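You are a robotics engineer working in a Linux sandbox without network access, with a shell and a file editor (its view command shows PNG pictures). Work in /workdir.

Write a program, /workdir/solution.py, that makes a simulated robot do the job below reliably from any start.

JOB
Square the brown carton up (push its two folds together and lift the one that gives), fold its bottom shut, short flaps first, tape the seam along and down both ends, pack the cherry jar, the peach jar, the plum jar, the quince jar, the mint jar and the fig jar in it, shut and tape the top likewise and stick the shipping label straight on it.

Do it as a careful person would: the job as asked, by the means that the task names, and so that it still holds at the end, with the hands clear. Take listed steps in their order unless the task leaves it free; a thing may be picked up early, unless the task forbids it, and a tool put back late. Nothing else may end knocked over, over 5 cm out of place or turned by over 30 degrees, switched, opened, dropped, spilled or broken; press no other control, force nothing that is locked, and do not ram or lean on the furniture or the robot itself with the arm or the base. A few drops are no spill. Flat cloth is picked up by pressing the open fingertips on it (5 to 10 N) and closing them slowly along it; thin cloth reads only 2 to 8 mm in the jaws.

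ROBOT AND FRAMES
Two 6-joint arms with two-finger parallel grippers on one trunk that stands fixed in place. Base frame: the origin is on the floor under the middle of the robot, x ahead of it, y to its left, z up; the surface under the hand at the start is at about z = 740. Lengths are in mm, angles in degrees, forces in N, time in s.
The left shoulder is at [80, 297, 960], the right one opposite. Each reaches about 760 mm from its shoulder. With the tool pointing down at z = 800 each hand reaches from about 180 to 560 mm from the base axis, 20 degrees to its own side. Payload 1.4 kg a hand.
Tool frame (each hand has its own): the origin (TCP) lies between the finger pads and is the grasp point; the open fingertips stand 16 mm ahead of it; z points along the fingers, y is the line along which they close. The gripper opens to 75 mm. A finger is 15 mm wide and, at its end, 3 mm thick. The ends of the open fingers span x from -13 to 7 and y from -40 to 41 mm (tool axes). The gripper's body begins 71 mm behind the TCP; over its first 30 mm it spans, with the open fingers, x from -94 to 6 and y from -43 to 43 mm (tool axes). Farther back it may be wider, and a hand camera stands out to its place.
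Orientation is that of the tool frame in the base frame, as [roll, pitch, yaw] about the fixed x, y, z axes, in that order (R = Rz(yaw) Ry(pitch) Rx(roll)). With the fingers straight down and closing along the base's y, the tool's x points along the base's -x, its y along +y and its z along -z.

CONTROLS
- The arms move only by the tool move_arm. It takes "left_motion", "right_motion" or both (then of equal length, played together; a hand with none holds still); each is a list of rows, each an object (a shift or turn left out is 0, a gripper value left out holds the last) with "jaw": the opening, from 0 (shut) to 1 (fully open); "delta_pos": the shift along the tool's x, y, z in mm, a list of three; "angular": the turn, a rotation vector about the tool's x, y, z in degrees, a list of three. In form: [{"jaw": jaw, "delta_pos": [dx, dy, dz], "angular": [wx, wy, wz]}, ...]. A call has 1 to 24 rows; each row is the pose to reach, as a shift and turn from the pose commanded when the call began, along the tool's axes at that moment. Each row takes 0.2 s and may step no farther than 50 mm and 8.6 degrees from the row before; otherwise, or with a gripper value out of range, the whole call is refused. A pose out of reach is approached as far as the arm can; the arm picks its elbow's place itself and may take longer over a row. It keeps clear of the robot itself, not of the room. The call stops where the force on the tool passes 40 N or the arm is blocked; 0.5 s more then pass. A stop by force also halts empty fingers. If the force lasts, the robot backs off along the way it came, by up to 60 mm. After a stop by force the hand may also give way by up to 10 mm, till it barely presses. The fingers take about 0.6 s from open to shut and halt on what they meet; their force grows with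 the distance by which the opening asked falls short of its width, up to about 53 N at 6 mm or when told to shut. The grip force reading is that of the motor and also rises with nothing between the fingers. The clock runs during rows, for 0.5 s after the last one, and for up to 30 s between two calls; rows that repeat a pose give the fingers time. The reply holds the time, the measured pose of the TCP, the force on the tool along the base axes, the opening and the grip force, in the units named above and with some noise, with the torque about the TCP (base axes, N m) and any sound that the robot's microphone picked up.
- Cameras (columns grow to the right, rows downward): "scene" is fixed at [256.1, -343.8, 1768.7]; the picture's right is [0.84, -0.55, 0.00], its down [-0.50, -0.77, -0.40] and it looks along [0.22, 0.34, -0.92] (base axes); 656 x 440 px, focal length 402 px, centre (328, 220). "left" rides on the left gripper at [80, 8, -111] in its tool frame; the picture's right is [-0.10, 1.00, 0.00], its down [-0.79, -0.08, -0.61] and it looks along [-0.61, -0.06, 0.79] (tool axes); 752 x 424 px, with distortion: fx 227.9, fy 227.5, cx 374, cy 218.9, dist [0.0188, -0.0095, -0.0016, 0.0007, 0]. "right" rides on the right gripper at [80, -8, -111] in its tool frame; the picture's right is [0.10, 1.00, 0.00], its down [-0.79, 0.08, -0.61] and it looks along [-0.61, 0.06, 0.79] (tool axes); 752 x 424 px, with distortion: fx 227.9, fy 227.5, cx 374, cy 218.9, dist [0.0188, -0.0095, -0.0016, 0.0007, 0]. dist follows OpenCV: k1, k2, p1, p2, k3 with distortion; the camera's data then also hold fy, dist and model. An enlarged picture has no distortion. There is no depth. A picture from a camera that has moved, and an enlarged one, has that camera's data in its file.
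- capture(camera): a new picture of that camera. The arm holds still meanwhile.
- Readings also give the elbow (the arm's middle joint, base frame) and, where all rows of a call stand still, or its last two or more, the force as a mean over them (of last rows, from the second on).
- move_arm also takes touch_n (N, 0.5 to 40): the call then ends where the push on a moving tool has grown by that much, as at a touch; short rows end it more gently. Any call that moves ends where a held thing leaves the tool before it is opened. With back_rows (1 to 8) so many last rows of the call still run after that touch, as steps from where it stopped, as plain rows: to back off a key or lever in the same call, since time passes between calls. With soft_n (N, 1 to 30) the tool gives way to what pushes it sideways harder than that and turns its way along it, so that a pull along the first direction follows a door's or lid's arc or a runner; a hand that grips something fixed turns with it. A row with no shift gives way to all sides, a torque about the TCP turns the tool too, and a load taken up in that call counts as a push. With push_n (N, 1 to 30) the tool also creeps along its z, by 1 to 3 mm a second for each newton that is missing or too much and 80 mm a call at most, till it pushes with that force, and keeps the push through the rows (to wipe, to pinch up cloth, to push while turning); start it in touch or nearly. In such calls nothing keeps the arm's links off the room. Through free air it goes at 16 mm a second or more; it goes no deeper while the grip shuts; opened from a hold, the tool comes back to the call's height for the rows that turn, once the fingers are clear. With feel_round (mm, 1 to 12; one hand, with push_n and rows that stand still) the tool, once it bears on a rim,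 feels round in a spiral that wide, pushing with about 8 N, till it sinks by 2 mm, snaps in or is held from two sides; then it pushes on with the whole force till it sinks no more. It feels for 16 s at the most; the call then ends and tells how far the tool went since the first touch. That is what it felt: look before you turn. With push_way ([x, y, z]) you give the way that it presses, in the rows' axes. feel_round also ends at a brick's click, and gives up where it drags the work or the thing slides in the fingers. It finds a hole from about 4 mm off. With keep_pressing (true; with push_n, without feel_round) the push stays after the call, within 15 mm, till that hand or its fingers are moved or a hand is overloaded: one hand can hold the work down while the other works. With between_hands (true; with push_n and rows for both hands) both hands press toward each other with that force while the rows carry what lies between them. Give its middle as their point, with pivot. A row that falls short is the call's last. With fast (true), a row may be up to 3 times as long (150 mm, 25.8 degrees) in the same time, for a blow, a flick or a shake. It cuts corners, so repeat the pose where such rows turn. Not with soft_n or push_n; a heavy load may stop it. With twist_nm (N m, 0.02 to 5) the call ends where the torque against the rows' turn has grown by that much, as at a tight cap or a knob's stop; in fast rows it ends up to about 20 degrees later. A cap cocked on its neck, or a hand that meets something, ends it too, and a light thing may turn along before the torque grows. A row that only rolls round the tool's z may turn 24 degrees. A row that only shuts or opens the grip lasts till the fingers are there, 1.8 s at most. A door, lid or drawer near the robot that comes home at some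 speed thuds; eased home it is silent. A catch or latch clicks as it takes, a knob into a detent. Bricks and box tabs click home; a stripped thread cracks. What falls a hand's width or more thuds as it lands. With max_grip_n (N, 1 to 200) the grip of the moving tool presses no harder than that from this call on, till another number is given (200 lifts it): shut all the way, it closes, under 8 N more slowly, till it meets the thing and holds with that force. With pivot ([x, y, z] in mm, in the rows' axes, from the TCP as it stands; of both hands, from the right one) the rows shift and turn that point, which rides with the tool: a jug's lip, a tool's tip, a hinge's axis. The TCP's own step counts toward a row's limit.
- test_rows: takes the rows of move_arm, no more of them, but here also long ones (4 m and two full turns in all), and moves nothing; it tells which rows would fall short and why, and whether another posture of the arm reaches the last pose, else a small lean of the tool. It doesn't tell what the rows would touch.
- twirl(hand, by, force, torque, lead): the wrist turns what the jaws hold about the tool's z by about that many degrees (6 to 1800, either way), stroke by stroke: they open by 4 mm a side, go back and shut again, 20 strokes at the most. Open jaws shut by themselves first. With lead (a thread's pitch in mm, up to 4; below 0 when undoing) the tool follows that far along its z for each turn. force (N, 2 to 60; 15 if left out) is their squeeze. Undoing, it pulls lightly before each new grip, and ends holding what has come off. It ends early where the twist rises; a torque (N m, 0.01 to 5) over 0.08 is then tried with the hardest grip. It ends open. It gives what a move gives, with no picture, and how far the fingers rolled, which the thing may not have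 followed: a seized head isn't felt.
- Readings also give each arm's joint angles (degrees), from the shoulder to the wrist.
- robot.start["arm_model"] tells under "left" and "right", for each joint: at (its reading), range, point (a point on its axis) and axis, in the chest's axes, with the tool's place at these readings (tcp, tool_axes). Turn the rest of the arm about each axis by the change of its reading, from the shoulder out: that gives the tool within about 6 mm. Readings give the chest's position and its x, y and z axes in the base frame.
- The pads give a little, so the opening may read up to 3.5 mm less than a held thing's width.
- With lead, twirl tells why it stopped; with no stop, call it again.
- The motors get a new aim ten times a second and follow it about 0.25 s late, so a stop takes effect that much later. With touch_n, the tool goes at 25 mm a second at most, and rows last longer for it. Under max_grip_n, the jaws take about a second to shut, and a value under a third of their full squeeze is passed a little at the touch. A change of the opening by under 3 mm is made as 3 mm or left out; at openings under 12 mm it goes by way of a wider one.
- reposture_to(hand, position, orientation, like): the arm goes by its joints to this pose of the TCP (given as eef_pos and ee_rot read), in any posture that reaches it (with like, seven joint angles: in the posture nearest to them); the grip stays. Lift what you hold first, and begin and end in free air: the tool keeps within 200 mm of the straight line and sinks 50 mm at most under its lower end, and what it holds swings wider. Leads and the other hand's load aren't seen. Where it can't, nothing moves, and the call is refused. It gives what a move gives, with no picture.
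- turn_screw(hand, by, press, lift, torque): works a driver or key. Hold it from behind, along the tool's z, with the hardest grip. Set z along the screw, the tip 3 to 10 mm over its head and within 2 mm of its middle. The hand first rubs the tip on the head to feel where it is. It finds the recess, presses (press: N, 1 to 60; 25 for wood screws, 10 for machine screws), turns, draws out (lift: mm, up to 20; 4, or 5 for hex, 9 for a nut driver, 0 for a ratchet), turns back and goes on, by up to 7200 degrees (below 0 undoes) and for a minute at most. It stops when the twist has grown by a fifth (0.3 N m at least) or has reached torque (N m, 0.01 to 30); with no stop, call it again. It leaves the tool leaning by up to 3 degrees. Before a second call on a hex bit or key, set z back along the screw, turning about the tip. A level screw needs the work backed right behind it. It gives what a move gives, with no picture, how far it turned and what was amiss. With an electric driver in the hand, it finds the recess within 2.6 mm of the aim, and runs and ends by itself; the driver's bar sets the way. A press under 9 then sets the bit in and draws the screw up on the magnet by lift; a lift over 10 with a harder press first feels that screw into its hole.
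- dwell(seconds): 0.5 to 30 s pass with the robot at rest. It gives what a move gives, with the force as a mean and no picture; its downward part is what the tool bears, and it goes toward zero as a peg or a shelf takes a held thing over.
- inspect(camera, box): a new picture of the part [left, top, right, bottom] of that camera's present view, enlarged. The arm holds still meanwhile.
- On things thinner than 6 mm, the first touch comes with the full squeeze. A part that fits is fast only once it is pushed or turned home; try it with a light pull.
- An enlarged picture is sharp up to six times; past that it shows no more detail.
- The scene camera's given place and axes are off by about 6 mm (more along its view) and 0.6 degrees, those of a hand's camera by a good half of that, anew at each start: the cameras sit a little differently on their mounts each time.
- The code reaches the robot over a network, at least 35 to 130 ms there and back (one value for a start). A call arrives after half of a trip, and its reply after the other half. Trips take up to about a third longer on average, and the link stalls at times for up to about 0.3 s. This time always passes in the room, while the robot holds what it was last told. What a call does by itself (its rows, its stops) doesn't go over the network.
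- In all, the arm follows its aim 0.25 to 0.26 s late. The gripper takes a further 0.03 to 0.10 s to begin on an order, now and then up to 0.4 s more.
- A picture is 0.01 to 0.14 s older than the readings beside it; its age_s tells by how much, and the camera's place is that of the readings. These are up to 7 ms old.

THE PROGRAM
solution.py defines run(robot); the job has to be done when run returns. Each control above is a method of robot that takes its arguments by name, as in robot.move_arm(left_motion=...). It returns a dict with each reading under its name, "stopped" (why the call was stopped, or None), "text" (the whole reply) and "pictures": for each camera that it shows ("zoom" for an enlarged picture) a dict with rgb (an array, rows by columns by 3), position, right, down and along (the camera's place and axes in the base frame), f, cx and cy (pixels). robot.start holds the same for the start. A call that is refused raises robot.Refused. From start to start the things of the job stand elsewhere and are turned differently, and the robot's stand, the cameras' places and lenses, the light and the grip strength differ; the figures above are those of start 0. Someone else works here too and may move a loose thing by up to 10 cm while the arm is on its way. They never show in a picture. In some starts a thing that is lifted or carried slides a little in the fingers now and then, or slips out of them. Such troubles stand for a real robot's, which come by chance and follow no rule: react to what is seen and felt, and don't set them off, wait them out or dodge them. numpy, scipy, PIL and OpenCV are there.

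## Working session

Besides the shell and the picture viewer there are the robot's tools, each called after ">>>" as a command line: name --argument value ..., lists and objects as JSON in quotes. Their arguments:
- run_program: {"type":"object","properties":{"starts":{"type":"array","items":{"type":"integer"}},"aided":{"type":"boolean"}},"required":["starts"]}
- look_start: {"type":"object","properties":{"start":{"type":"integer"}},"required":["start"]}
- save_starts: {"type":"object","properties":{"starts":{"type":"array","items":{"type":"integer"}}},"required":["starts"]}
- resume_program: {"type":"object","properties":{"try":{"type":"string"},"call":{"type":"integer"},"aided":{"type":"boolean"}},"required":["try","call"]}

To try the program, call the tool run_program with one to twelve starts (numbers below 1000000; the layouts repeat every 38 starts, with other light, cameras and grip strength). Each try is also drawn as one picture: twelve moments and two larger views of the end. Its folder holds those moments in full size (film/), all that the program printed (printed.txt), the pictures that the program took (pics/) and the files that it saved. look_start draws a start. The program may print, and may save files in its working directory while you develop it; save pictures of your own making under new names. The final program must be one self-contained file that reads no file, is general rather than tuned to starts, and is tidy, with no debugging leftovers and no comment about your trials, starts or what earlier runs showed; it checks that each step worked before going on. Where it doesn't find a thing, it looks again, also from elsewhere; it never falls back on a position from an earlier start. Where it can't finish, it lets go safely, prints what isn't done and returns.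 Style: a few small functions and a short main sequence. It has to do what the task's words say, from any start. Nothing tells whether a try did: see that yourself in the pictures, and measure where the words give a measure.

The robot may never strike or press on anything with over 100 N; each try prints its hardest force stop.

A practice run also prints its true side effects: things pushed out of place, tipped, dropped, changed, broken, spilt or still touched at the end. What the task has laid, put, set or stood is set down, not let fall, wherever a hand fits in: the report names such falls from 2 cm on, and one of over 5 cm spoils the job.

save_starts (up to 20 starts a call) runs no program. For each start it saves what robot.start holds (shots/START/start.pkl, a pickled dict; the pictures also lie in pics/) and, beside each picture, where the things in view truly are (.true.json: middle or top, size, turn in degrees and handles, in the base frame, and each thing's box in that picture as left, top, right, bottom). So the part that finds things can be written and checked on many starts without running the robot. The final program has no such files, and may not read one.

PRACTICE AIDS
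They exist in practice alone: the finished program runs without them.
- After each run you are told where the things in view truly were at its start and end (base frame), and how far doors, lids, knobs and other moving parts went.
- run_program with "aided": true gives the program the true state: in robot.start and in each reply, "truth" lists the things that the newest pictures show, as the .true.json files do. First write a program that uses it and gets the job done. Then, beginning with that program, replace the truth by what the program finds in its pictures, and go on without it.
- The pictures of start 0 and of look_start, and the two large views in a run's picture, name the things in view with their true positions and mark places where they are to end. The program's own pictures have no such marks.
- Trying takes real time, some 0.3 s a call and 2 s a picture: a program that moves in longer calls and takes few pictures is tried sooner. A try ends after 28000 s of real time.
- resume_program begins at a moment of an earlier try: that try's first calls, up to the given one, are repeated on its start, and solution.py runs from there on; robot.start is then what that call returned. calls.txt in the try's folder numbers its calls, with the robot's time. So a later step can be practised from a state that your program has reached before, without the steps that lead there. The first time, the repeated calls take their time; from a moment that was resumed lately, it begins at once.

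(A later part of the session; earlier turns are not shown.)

View /workdir/pics/a.png

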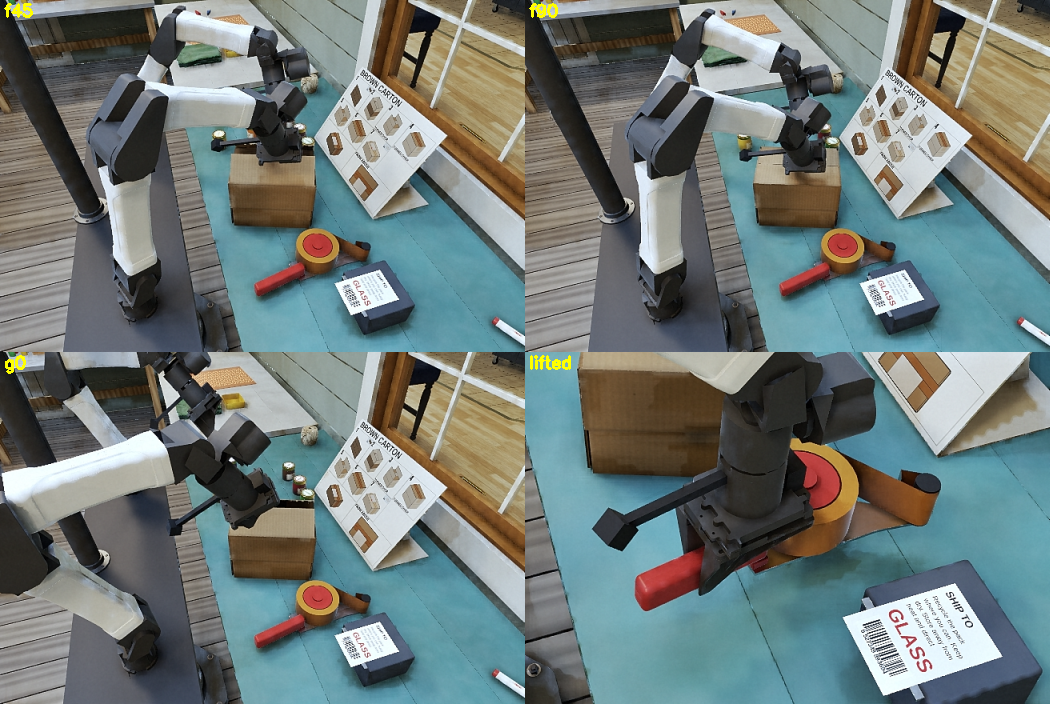

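```bash
cd /workdir; ls dev; ls
```

```text
b.py
base.py
cal1.py
cal2.py
cal29.pkl
cal3.py
cal37.pkl
cal4.py
cal5.py
calv.py
dbg.py
e1.py
e2.py
e3.py
e4.py
e5.py
e6.py
e7.py
e7b.py
e8.py
kin.py
l.sh
m.py
ortho.py
rig.py
rig0.py
s1.py
s2.py
s3.py
s3x.py
s4.py
t1.py
t2.py
t3.py
t4.py
t5.py
dev
pics
runs
shots
solution.py
start0
```

```bash
cd /workdir/dev; cat base.py rig.py dbg.py
```

```text
import numpy as np
import cv2
from scipy.spatial.transform import Rotation

TABLE = 740.0
SIDES = ('left', 'right')
X, Y, Z = np.eye(3)
DOWN = np.diag([-1.0, 1.0, -1.0])
LIMITS = np.array([[-148, 148], [-88, 118], [2, 175], [-88, 88], [2, 178], [-118, 118]], float)


def vec(*v):
    return np.array(v, float)


def unit(v):
    v = np.asarray(v, float)
    return v / np.linalg.norm(v)


def rot(axis, deg):
    return Rotation.from_rotvec(unit(axis) * np.radians(deg)).as_matrix()


def rotvec(R):
    return np.degrees(Rotation.from_matrix(R).as_rotvec())


def turn(w):
    return Rotation.from_rotvec(np.radians(w)).as_matrix()


def pose(p, R=np.eye(3)):
    T = np.eye(4)
    T[:3, :3], T[:3, 3] = R, p
    return T


def at(T, p):
    return np.asarray(p, float) @ T[:3, :3].T + T[:3, 3]


def moved(T, d):
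    return pose(T[:3, 3] + d, T[:3, :3])


def about(point, axis, deg):
    R = rot(axis, deg)
    return pose(point - R @ point, R)


def between(A, B, s):
    return pose(A[:3, 3] + s * (B[:3, 3] - A[:3, 3]), A[:3, :3] @ turn(s * rotvec(A[:3, :3].T @ B[:3, :3])))


def frame(z, x):
    """Tool axes with the fingers along z and the camera's side as near to x as can be."""
    z = unit(z)
    x = unit(x - np.dot(x, z) * z)
    return np.column_stack([x, np.cross(z, x), z])


inv = np.linalg.inv


def chain(side, q):
    """Joint places, joint axes and the tool's pose at the six joint angles q."""
    s = 1.0 if side == 'left' else -1.0
    places = [(60, 300 * s, 919), (80, 300 * s, 960), (80, 300 * s, 1224), (325, 300 * s, 1284), (325, 300 * s, 1210), (325, 300 * s, 1175)]
    axes = [-s * Z, Y, Y, Y, s * X, s * Z]
    T, P, A = np.eye(4), [], []
    for p, a, d in zip(places, axes, np.asarray(q) - (0, 0, 90, 90, 90, 0)):
        P.append(at(T, p))
        A.append(T[:3, :3] @ a)
        T = T @ about(vec(*p), a, d)
    return np.array(P), np.array(A), T @ pose((281, 300 * s, 1043.7), DOWN)


def joints(side, T):
    """The joint angles that put the tool at T, or None if it is too far."""
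    s = 1.0 if side == 'left' else -1.0
    w = at(T, (-44, 0, -166.3)) - (60, 300 * s, 960)
    az = np.arctan2(w[1], w[0])
    Rz = rot(Z, -np.degrees(az))
    R, w = Rz @ T[:3, :3], Rz @ w
    u = unit(R[:, 2] * (1, 0, 1))
    r, _, h = w - 74 * u - (20, 0, 0)
    fore = np.hypot(245, 60)
    c = (r * r + h * h - 264 ** 2 - fore ** 2) / (2 * 264 * fore)
    if abs(c) > 1:
        return None
    bend = np.arccos(c)
    q2 = np.degrees(np.arctan2(r, h) - np.arctan2(fore * np.sin(bend), 264 + fore * c))
    q3 = np.degrees(bend + np.arctan2(60, 245))
    pitch = np.degrees(np.arctan2(-u[0], -u[2]))
    lean = np.degrees(np.arcsin(np.clip(R[1, 2], -1, 1)))
    rest = (rot(Y, pitch) @ rot(X, lean)).T @ R @ DOWN.T
    q4 = (pitch - q2 - q3 + 180 + 180) % 360 - 180
    return vec(-s * np.degrees(az), q2, q3, q4, 90 + s * lean, s * np.degrees(np.arctan2(rest[1, 0], rest[0, 0])))


def margin(side, T):
    """Degrees between the joints at T and their nearest end; below 0 where T is out of reach."""
    q = joints(side, T)
    if q is None:
        return -90.0
    return float(min((q - LIMITS[:, 0]).min(), (LIMITS[:, 1] - q).min(), q[2] - 22))


FRICTION = vec(0.06, 0.25, 0.15, 0.9, 0.85, 1.0)
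STIFFNESS = vec(5.3, 4.6, 4.6, 0.29, 0.27, 0.18)
BACKLASH = vec(0.16, 0.08, 0.05, 0.45, 0.43, 0.53)
# Spread of an arm's unknown faults: joint zeros, sag under gravity, mounting, link lengths, camera mount.
FAULT_SPREAD = vec(1, 1, 1.2, 1.8, 1.5, 2.2, .1, .15, .6, .5, 6, 4, 3, .3, .3, 2, 2, 2, 2.5, 2.5, 2.5, .35, .35, .35)
FAULT_MEAN = vec(0, 0, 0, 0, 0, 0, .03, .1, .5, .2, *[0] * 14)


def faults(side, q):
    """How each fault shifts and turns the tool (6 x 24), and how each joint does (6 x 6)."""
    P, A, T = chain(side, q)
    p = T[:3, 3]

    def spin(axis, centre):
        return np.r_[np.radians(np.cross(axis, p - centre)), axis]

    def slide(axis):
        return np.r_[axis, 0, 0, 0]

    links = [(1.45, (P[1] + P[2]) / 2), (1.0, (P[2] + P[3]) / 2), (0.45, 0.3 * P[3] + 0.7 * P[4]), (0.4, P[5]), (0.7, at(T, (-35, 0, -90)))]
    J = [spin(a, c) for a, c in zip(A, P)]
    sag = [J[j] * sum(A[j] @ np.cross(c - P[j], -0.00981 * m * Z) for m, c in links[j - 1:]) for j in (1, 2, 3, 4)]
    lens = at(T, (80, 0, -111))
    return np.array(J + sag + [slide(a) for a in (X, Y, Z)] + [spin(a, P[0]) for a in (X, Y)]
                    + [slide(unit(P[j + 1] - P[j])) for j in (1, 2, 3)]
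                    + [slide(a) for a in T[:3, :3].T] + [spin(a, lens) for a in T[:3, :3].T]).T, np.array(J).T


def nudged(T, twist):
    return pose(T[:3, 3] + twist[:3], turn(twist[3:]) @ T[:3, :3])


def gap(A, B):
    """The shift and turn that take pose A to pose B."""
    return np.r_[B[:3, 3] - A[:3, 3], rotvec(B[:3, :3] @ A[:3, :3].T)]


class Stuck(Exception):
    """The job cannot go on."""


class Arm:
    """One arm: what it was last told, and how its true pose differs from its readings."""

    def __init__(self, side, reply):
        self.side = side
        self.fault = FAULT_MEAN.copy()
        self.drift = np.zeros(6)
        self.push = np.zeros(3)
        self.jaw = 75.0
        self.spot, self.burden = vec(0, 0, 12), (0.0, np.zeros(3))
        self.read(reply)
        self.told = self.reading
        self.q = joints(side, self.reading)
        self.goal = self.true()

    def read(self, reply):
        s = self.side
        self.reading = pose(reply[s + '_eef_pos'], Rotation.from_euler('xyz', reply[s + '_ee_rot'], degrees=True).as_matrix())
        self.angles = np.delete(reply[s + '_joint angles'], 2)
        self.force, self.width = vec(*reply[s + '_force']), reply[s + '_grip_width']

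    def lag(self):
        q = joints(self.side, self.told)
        return np.zeros(6) if q is None else q - self.angles

    def slack(self):
        return -BACKLASH * np.clip(self.lag() / FRICTION, -1, 1)

    def true(self):
        F, J = faults(self.side, self.angles)
        return nudged(self.reading, F[:, :18] @ self.fault[:18] + J @ self.slack())

    def levers(self, q, spot):
        """Degrees that each joint gives way for a newton at this spot of the tool."""
        P, A, T = chain(self.side, q)
        return np.cross(A, at(T, spot) - P) / 1000 / STIFFNESS[:, None]

    def sag(self, q):
        return self.burden[0] * self.levers(q, self.burden[1])[:, 2]

    def load(self):
        """The force with which the fingertips push, from how far the joints give way."""
        doubt = FRICTION + 0.25
        return np.linalg.lstsq(self.levers(self.angles, self.spot) / doubt[:, None], (self.lag() - self.sag(self.angles)) / doubt, rcond=None)[0]

    def order(self, T, push):
        """The pose to command so that the tool, coming along its path and pushing, truly gets to T."""
        q = self.q
        for _ in range(2):
            q = joints(self.side, nudged(T, -faults(self.side, q)[0][:, :18] @ self.fault[:18]))
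            if q is None:
                raise Stuck(f'the {self.side} hand cannot reach {np.round(T[:3, 3])}')
        self.drift = np.clip(self.drift + (q - self.q) / 0.3, -1, 1)
        self.q = q
        q = q + self.drift * (FRICTION + BACKLASH) * 0.9 + self.levers(q, self.spot) @ push + self.sag(q)
        self.tight = min(getattr(self, 'tight', (99,)), (margin(self.side, chain(self.side, q)[2]), str(q)))
        return chain(self.side, np.clip(q, LIMITS[:, 0] + 0.5, LIMITS[:, 1] - 0.5))[2]


class Rig:
    """Both arms, driven by true poses in the base frame."""

    def __init__(self, robot):
        self.robot, self.now = robot, robot.start
        self.arm = {s: Arm(s, robot.start) for s in SIDES}
        self.n = 0

    def call(self, name, **args):
        reply = getattr(self.robot, name)(**args)
        self.n += 1
        if 'left_eef_pos' in reply:
            self.now = reply
            for arm in self.arm.values():
                arm.read(reply)
        return reply

    def goal(self, s):
        return self.arm[s].goal

    def tcp(self, s):
        return self.arm[s].true()

    def move(self, paths, step=30.0, swing=5.0, jaw=None, push=None, hold=0, **options):
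        """Plays the hands' paths together, leg by leg; tells why it was stopped, if it was."""
        paths = {s: [p] if isinstance(p, np.ndarray) else list(p) for s, p in paths.items()}
        legs = max(map(len, paths.values()))
        paths = {s: [self.goal(s)] + p + p[-1:] * (legs - len(p)) for s, p in paths.items()}
        for s, width in (jaw or {}).items():
            self.arm[s].jaw = float(np.clip(width, 0, 75))
        pushes = {s: np.array([self.arm[s].push, (push or {}).get(s, self.arm[s].push)], float) for s in paths}
        rows = []
        for k in range(legs):
            gaps = np.array([gap(p[k], p[k + 1]) for p in paths.values()])
            n = max(1, int(np.ceil(max(np.linalg.norm(gaps[:, :3], axis=1).max() / step, np.linalg.norm(gaps[:, 3:], axis=1).max() / swing) - 1e-6)))
            for i in range(1, n + 1):
                goals = {s: between(p[k], p[k + 1], i / n) for s, p in paths.items()}
                share = (k + i / n) / legs
                orders = {s: self.arm[s].order(goals[s], (1 - share, share) @ pushes[s]) for s in paths}
                last = rows[-1][1] if rows else {s: self.arm[s].told for s in paths}
                gaps = np.array([gap(last[s], orders[s]) for s in paths])
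                m = int(max(np.linalg.norm(gaps[:, :3], axis=1).max() / 49, np.linalg.norm(gaps[:, 3:], axis=1).max() / 8.4)) + 1
                rows += [(goals, {s: between(last[s], orders[s], (j + 1) / m) for s in paths}) for j in range(m)]
        rows += rows[-1:] * hold
        for s in paths:
            if self.arm[s].tight[0] < 1: print('   !! margin', s, self.arm[s].tight[1])
            self.arm[s].tight = (99,)
        for i in range(0, len(rows), 24):
            part = rows[i:i + 24]
            motion = {}
            for s in paths:
                steps = [inv(self.arm[s].told) @ orders[s] for _, orders in part]
                motion[s + '_motion'] = [{'jaw': self.arm[s].jaw / 75, 'delta_pos': D[:3, 3].tolist(), 'angular': rotvec(D[:3, :3]).tolist()} for D in steps]
            reply = self.call('move_arm', **motion, **options)
            extra = [l for l in reply['text'].split('\n') if not l.startswith(('left_', 'right_', 'chest', 'time_s', 'left joints allow', 'right joints allow', 'stops so'))]
            if extra: print('   >>', extra)
            cut = reply['stopped'] or ('out of reach' if 'out of reach' in reply['text'] else None)
            for s in paths:
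                arm = self.arm[s]
                if reply['stopped'] or s + ' hand out of reach' in reply['text']:
                    arm.told, arm.q = arm.reading, arm.angles
                    arm.drift, arm.push = np.zeros(6), np.zeros(3)
                    arm.goal = arm.true()
                else:
                    arm.goal, arm.told, arm.push = part[-1][0][s], part[-1][1][s], pushes[s][1]
            if cut:
                return cut
        return None

    def go(self, s, *path, jaw=None, push=None, **options):
        return self.move({s: list(path) or [self.goal(s)]}, jaw=None if jaw is None else {s: jaw}, push=None if push is None else {s: push}, **options)

    def shift(self, s, d, **options):
        return self.go(s, moved(self.goal(s), d), **options)

    def grip(self, s, width, **options):
        return self.go(s, jaw=width, hold=3, **options)


import pickle, base64, json
np.set_printoptions(precision=1, suppress=True, linewidth=200)
def truth(g):
    return {t['name'].replace('brown carton ', ''): t for t in g.now.get('truth', [])}
def show(g, tag='', sides=SIDES):
    out = f'[{g.n} {g.now["time_s"]:.0f}s] {tag}'
    for s in sides:
        A = g.arm[s]; T = A.true(); d = gap(A.goal, T)
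        out += f' | {s[0]} {T[:3,3].round()} off {d[:3].round()} r{d[3:].round()} P{A.load().round()} w{A.width}'
    print(out.replace('. ', ' ').replace('.]', ']').replace('  ', ' ').replace('  ', ' ').replace('[ ', '['))
def angles(g, *more):
    t = truth(g)
    print('      ', ' '.join(sorted(''.join(w[0] for w in k.split()) + ':%.0f' % v['now'] for k, v in t.items() if 'now' in v)), [(k[:3], v.get('centre'), v.get('yaw'), v.get('tilt')) for k, v in t.items() if k in ('brown carton',) + more])
def snap(g, name, cam='scene', box=None):
    r = g.call('capture', camera=cam) if box is None else g.call('inspect', camera=cam, box=[int(v) for v in box])
    p = r['pictures'][cam if box is None else 'zoom']
    if 'truth' in r: g.now = dict(g.now, truth=r['truth'])
    cv2.imwrite(f'{name}.png', p['rgb'][:, :, ::-1])
    pickle.dump(dict(pic=p, now={k: v for k, v in g.now.items() if k != 'pictures'}, arm={s: dict(a.__dict__) for s, a in g.arm.items()}), open(f'{name}.pkl', 'wb'))
    return p
def mark(g, name, **extra):
    st = {k: v for k, v in g.__dict__.items() if k not in ('robot', 'now', 'arm')}; st['_arm'] = {s: a.__dict__ for s, a in g.arm.items()}
    pickle.dump((st, extra), open(f'mark_{name}.pkl', 'wb'))
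    print(f'== mark {name} call {g.n}')
def restore(robot):
    g = Rig(robot)
    if not STATE: g.scene0 = {k: v for k, v in robot.start['pictures']['scene'].items() if k != 'rgb'}
    if STATE:
        st, extra = pickle.loads(base64.b64decode(STATE))
        for s, d in st.pop('_arm').items(): g.arm[s].__dict__.update(d)
        g.__dict__.update(st)
        return g, extra
    for k, (p, f) in CAL.items():
        if np.linalg.norm(g.scene0['position'] - p) < 3:
            for s in SIDES: g.arm[s].fault = np.array(f[s]); g.arm[s].goal = g.arm[s].true()
    return g, {}

import builtins
_log = []
def print(*a):
    _log.append(' '.join(str(x) for x in a))
    with open('log.txt', 'a') as f: f.write(_log[-1] + '\n')
def proj(p, P):
    d = np.asarray(P, float) - p['position']
    return np.stack([p['cx'] + p['f'] * (d @ p['right']) / (d @ p['along']), p['cy'] + p['f'] * (d @ p['down']) / (d @ p['along'])], -1)
def snapat(g, name, P, r, sc=None):
    sc = sc or g.scene0
    u, v = proj(sc, P); h = r * sc['f'] / np.linalg.norm(P - sc['position'])
    return snap(g, name, 'scene', [max(0, u - 1.49 * h), max(0, v - h), min(655, u + 1.49 * h), min(439, v + h)])

NOM = {'left wall': (111.5,0,0), 'right wall': (-111.5,0,0), 'front wall': (0,-76.5,0), 'back wall': (0,76.5,0)}
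for _w in list(NOM):
    for _e, _s in (('top', 1), ('bottom', -1)):
        NOM[_w.split()[0] + f' {_e} flap'] = NOM[_w][:2] + (_s * (42 if _w[0] in 'lr' else 46),)
def truebox(g, name='t'):
    snap(g, name); t = truth(g); t['front wall'] = t['brown carton']
    a = np.array([NOM[k] for k in NOM if k in t], float); b = np.array([t[k]['pivot' if 'flap' in k else 'centre'] for k in NOM if k in t])
    Rm = Rotation.align_vectors(b - b.mean(0), a - a.mean(0))[0].as_matrix()
    B = pose(b.mean(0) - Rm @ a.mean(0), Rm)
    angles(g); print('       box', B[:3, 3], 'x', (B[:3, 0] * 100).round(), 'z', (B[:3, 2] * 100).round())
    return B
def sync(g, s):
    A = g.arm[s]; T = A.reading
    r = g.call('reposture_to', hand=s, position=T[:3, 3].tolist(), orientation=Rotation.from_matrix(T[:3, :3]).as_euler('xyz', degrees=True).tolist())
    A.told = T; A.q = joints(s, T); A.drift = np.zeros(6); A.push = np.zeros(3); A.goal = A.true()
    print('sync', s, gap(T, A.reading))
def resync(g):
    for s in SIDES:
        g.arm[s].read(g.robot.start); sync(g, s)
def upper(B):
    """frame at the centre of the box, z up, x along seam pointing away from robot (or left)"""
    x = unit(B[:3, 0] * (1, 1, 0)); x = x * np.sign(x[0] + 0.3 * x[1])
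    return pose(B[:3, 3], np.column_stack([x, np.cross(Z, x), Z]))
```

```bash
cd /workdir/dev; cat s4.py e7.py e8.py; cat b.py l.sh m.py t4.py
```

```text
L, R = SIDES
HALF = vec(113.5, 78.5, 121.3)
def held(p, Rm, local=(0, 0, 16)):
    return pose(np.asarray(p, float) - Rm @ vec(*local), Rm)
def sc(deg):
    return np.sin(np.radians(deg)), np.cos(np.radians(deg))
def rested(B, half=HALF):
    return moved(B, (0, 0, TABLE - B[2, 3] + np.abs(B[2, :3]) @ half))
def stand(g, B, end, yaw, skew=45):
    def grip(e, back=0):
        F = pose((0, 76.5, -46), rot(X, e))
        Rm = rot(Y, skew) @ frame(Z, -X)
        return F @ pose(vec(-20, 0, -42) - back * Rm[:, 2], Rm)
    g.move({R: [moved(B @ grip(40, 60), (0, 0, 30)), moved(B @ grip(28, 65), (0, 0, -25))]}, jaw={R: 75}); show(g)
    g.go(R, moved(B @ grip(25), (0, 0, -8)), step=12); g.go(R, B @ grip(25), jaw=0, hold=3); show(g, 'pinch'); snap(g, 'p0'); angles(g)
    def stage(s, yaw, e):
        return rested(pose(B[:3, 3] + s * (end - B[:3, 3]), rot(Z, yaw) @ rot(B[:3, 0], 90 * s) @ B[:3, :3])) @ grip(e)
    g.go(R, *[stage(s, 0, 25 - 25 * s) for s in np.linspace(.1, .5, 5)], step=15); show(g, 'half'); snap(g, 'p1'); angles(g)
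    g.go(R, *[stage(s, 0, 25 - 25 * s) for s in np.linspace(.6, 1, 5)], step=15); show(g, 'up'); truebox(g, 'p2')
    g.go(R, *[moved(stage(1, yaw * s, 0), (0, 0, 3)) for s in np.linspace(.1, 1, 10)], stage(1, yaw, 0), step=15); show(g); truebox(g, 'p3')
    g.grip(R, 30); g.shift(R, -60 * g.goal(R)[:3, 2])

SG = {L: 1, R: -1}
def ready(s): return held((330, 190 * SG[s], 1040), frame((.55, -.25 * SG[s], -.8), -X))
def carry(g, W, W2, axis_side):
    """pinch the long flap on the given side of W and take the box to W2"""
    def grip(up): return held((0, 76.5 * axis_side, 121 - 30 + up), frame((np.sin(np.radians(35)) * -axis_side * 0 + .45, 0, -.9), -X), (0, 0, 0))
    G = lambda up: held((0, -76.5, 88 + up), frame((.6, 0, -.8), -X), (0, 0, 0))
    g.go(R, W @ G(70), jaw=40); g.go(R, W @ G(0), step=15); g.grip(R, 0); show(g, 'pinch')
    g.go(R, *[moved(between(W, W2, s), (0, 0, 4)) @ G(0) for s in np.linspace(0, 1, 8)], W2 @ G(0), step=15)
    g.grip(R, 30); g.shift(R, (0, 0, 65))
def longs(g, W, u=-10):
    def tipat(s, ang, off=0, r=57):
        si, co = sc(ang)
        p = (u, SG[s] * (75 - r * si + (3.5 + off) * co), 46 + r * co + (3.5 + off) * si)
        return W @ held(p, rot(X, -SG[s] * np.interp(ang, (0, 90), (28, 32))) @ rot(Y, -12) @ DOWN, (0, 0, 16))
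    def both(angs, F=0, **k):
        si, co = sc(angs[-1])
        g.move({s: [tipat(s, a, **k) for a in angs] for s in SIDES}, step=10, push={s: W[:3, :3] @ vec(0, -SG[s] * co, -si) * F for s in SIDES})
    g.move({s: [moved(tipat(s, 0, off=25), (0, 0, 50)), tipat(s, 0, off=15)] for s in SIDES}, jaw={L: 0, R: 0}); show(g)
    both([0])
    for a in (15, 30, 45, 60, 75, 90):
        both([a - 7, a], 9); show(g, a); snap(g, f'f{a}'); angles(g)
        if np.linalg.norm(g.arm[L].load()) > 22: return
    g.call('dwell', seconds=10)
    both([75, 60, 45], 0); both([40], 0, off=30)
    g.move({s: ready(s) for s in SIDES})

GRIP = pose((0, 0, 0), DOWN)
ROLLER = vec(232, -33, 8)
def take_gun(g, G):
    """G: frame on the handle at the height of the grip, x toward the roller"""
    g.go(R, G @ pose((0, 0, 110)) @ GRIP, jaw=60); g.go(R, G @ GRIP, step=15); show(g, 'at gun', [R]); g.grip(R, 0); show(g, 'held', [R]); print(g.arm[R].lag())
    g.go(R, G @ pose((0, 0, 80)) @ GRIP, step=10); show(g, 'lifted', [R]); print(g.arm[R].lag()); snapat(g, 'lifted', at(G, (100, 0, 80)), 170)
def run(robot):
    g, _ = restore(robot); resync(g)
    g.grip(R, 30); g.shift(R, -50 * g.goal(R)[:3, 2] + 45 * Z); g.go(R, held((400, -170, 1020), frame((.3, .6, -.8), -Y)))
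    W = upper(truebox(g, 'a0'))
    sg = {L: 1, R: -1}
    def tipat(s, ang, r=52, off=0, lean=None):
        si, co = sc(ang)
        lean = np.interp(ang, (0, 90, 150), (38, 35, 20)) if lean is None else lean
        p = (sg[s] * (110 - r * si + (3.5 + off) * co), 0, 42 + r * co + (3.5 + off) * si)
        return W @ held(p, frame((-sg[s] * np.sin(np.radians(lean)), 0, -np.cos(np.radians(lean))), sg[s] * X), (np.interp(ang, (0, 60, 130), (-10, -2, 7)), 0, 16))
    def both(angs, **k): g.move({s: [tipat(s, a, **k) for a in angs] for s in SIDES}, step=15)
    def look(tag): snap(g, 'c' + tag); print(tag); angles(g)
    g.move({s: [moved(tipat(s, 0, off=25), (0, 0, 60)), tipat(s, 0, off=15)] for s in SIDES}, jaw={L: 0, R: 0}); show(g)
    both(range(0, 46, 15)); show(g); look('45'); both([30, 15]); both([0], off=10); look('45r')
    both(range(0, 91, 15)); show(g); look('90'); both([75, 60, 45, 30, 15]); both([0], off=10); look('90r')
    both(range(0, 106, 15)); show(g); look('105'); both([90, 75, 60, 45, 30, 15]); both([0], off=10); look('105r')
    both(range(0, 106, 15)); g.call('dwell', seconds=20); both([90, 75, 60, 45, 30, 15]); both([0], off=10); look('105h')
    both(range(15, 151, 15)); show(g); look('150'); both([135, 120, 105, 90, 75, 60]); look('150r')
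    mark(g, 'shorts')
def run(robot):
    g, _ = restore(robot)
    g.move({s: [moved(g.goal(s), (0, 30 * SG[s], 50)), ready(s)] for s in SIDES})
    W = upper(truebox(g, 'a0'))
    carry(g, W, pose((435, -30, 861.3), rot(Z, -20)), -1)
    W = upper(truebox(g, 'a1')); mark(g, 'turned', W=W)
    longs(g, W)
    W = upper(truebox(g, 'g0')); mark(g, 'longs', W=W)
    take_gun(g, pose((360, -281, 761), rot(Z, 10)))
    mark(g, 'gun', W=W)
#!/usr/bin/env python3
"""b.py parts... [@run:mark]  -> ../solution.py"""
import sys, glob, base64, pickle
src=''; state=''
for a in sys.argv[1:]:
    if a.startswith('@'):
        r,m=a[1:].split(':')
        d=glob.glob(f'/workdir/runs/{int(r):03d}_*')[0]
        raw=open(f'{d}/mark_{m}.pkl','rb').read()
        state=base64.b64encode(raw).decode()
        import pickletools
        print('try',d.split('/')[-1],[l for l in open(d+'/log.txt') if l.startswith(f'== mark {m} ')])
    else: src+=open(f'/workdir/dev/{a}.py').read()
open('/workdir/solution.py','w').write(src+f'\nSTATE = {state!r}\n')
compile(src,'solution','exec')
#!/bin/bash
# l.sh cols scale globs : log + montage of the newest run
d=$(ls -d /workdir/runs/* | tail -1); n=$(basename $d | cut -d_ -f1); echo $d
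if [ "$(cat /tmp/lastrun 2>/dev/null)" == "$d" ]; then echo "no new run"; python3 -c "
import cv2,numpy as np; cv2.imwrite('/workdir/pics/a.png',np.zeros((20,20,3),np.uint8))"; exit; fi
echo $d > /tmp/lastrun; cut -c1-230 $d/log.txt; grep -A12 Traceback $d/printed.txt
[ -n "$1" ] && /workdir/dev/m.py $((10#$n)) "$@"
#!/usr/bin/env python3
"""m.py run cols scale names... -> pics/a.png"""
import sys,glob,cv2,numpy as np,os
a=sys.argv[1].split('_'); d=sorted(glob.glob(f'/workdir/runs/{int(a[0]):03d}_*'+(f'start{a[1]}' if a[1:] else '')))[0]; cols=int(sys.argv[2]); sc=float(sys.argv[3])
fs=[]
for n in sys.argv[4:]: fs+=sorted(glob.glob(f'{d}/{n}.png'))
ims=[]
for f in fs:
    im=cv2.imread(f); im=cv2.resize(im,None,fx=sc,fy=sc,interpolation=cv2.INTER_AREA if sc<1 else cv2.INTER_CUBIC)
    cv2.putText(im,os.path.basename(f)[:-4],(4,16),0,0.55,(0,255,255),2); ims.append(im)
h=max(i.shape[0] for i in ims); w=max(i.shape[1] for i in ims)
rows=(len(ims)+cols-1)//cols
out=np.zeros((rows*h,cols*w,3),np.uint8)
for k,i in enumerate(ims): out[k//cols*h:k//cols*h+i.shape[0],k%cols*w:k%cols*w+i.shape[1]]=i
cv2.imwrite('/workdir/pics/a.png',out); print(out.shape)
import sys
exec(open('../solution.py').read())
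class Fake:
    def __init__(s):
        s.start=pickle.load(open('../shots/37/start.pkl','rb'))
    def move_arm(s,**k): return dict(s.start,text='left_',stopped=None)
    def dwell(s,**k): return dict(s.start,text='',stopped=None)
def snap(*a,**k): pass
import collections
def truth(g): return collections.defaultdict(dict)
resync=sync=snapat=mark=angles=show=snap
def truebox(*a): return FAKEB
FAKEB=eval(sys.argv[1]) if len(sys.argv)>1 else pose((400, 0, 861.3), rot(Z, 160) @ rot(X, 180))
print=lambda *a: None if '!!' in str(a[0]) else builtins.print(*a)
_o=Arm.order
def order(self,T,p):
    r=_o(self,T,p); m=margin(self.side,r); w=at(r,(-44,0,-166))
    if (m<6 or (w[0]<190 and abs(w[1])<200)) and np.random.rand()<.3: print(self.side,T[:3,3].round(),'margin',round(m),joints(self.side,r).round(),w.round())
    return r
Arm.order=order
run(Fake())
```

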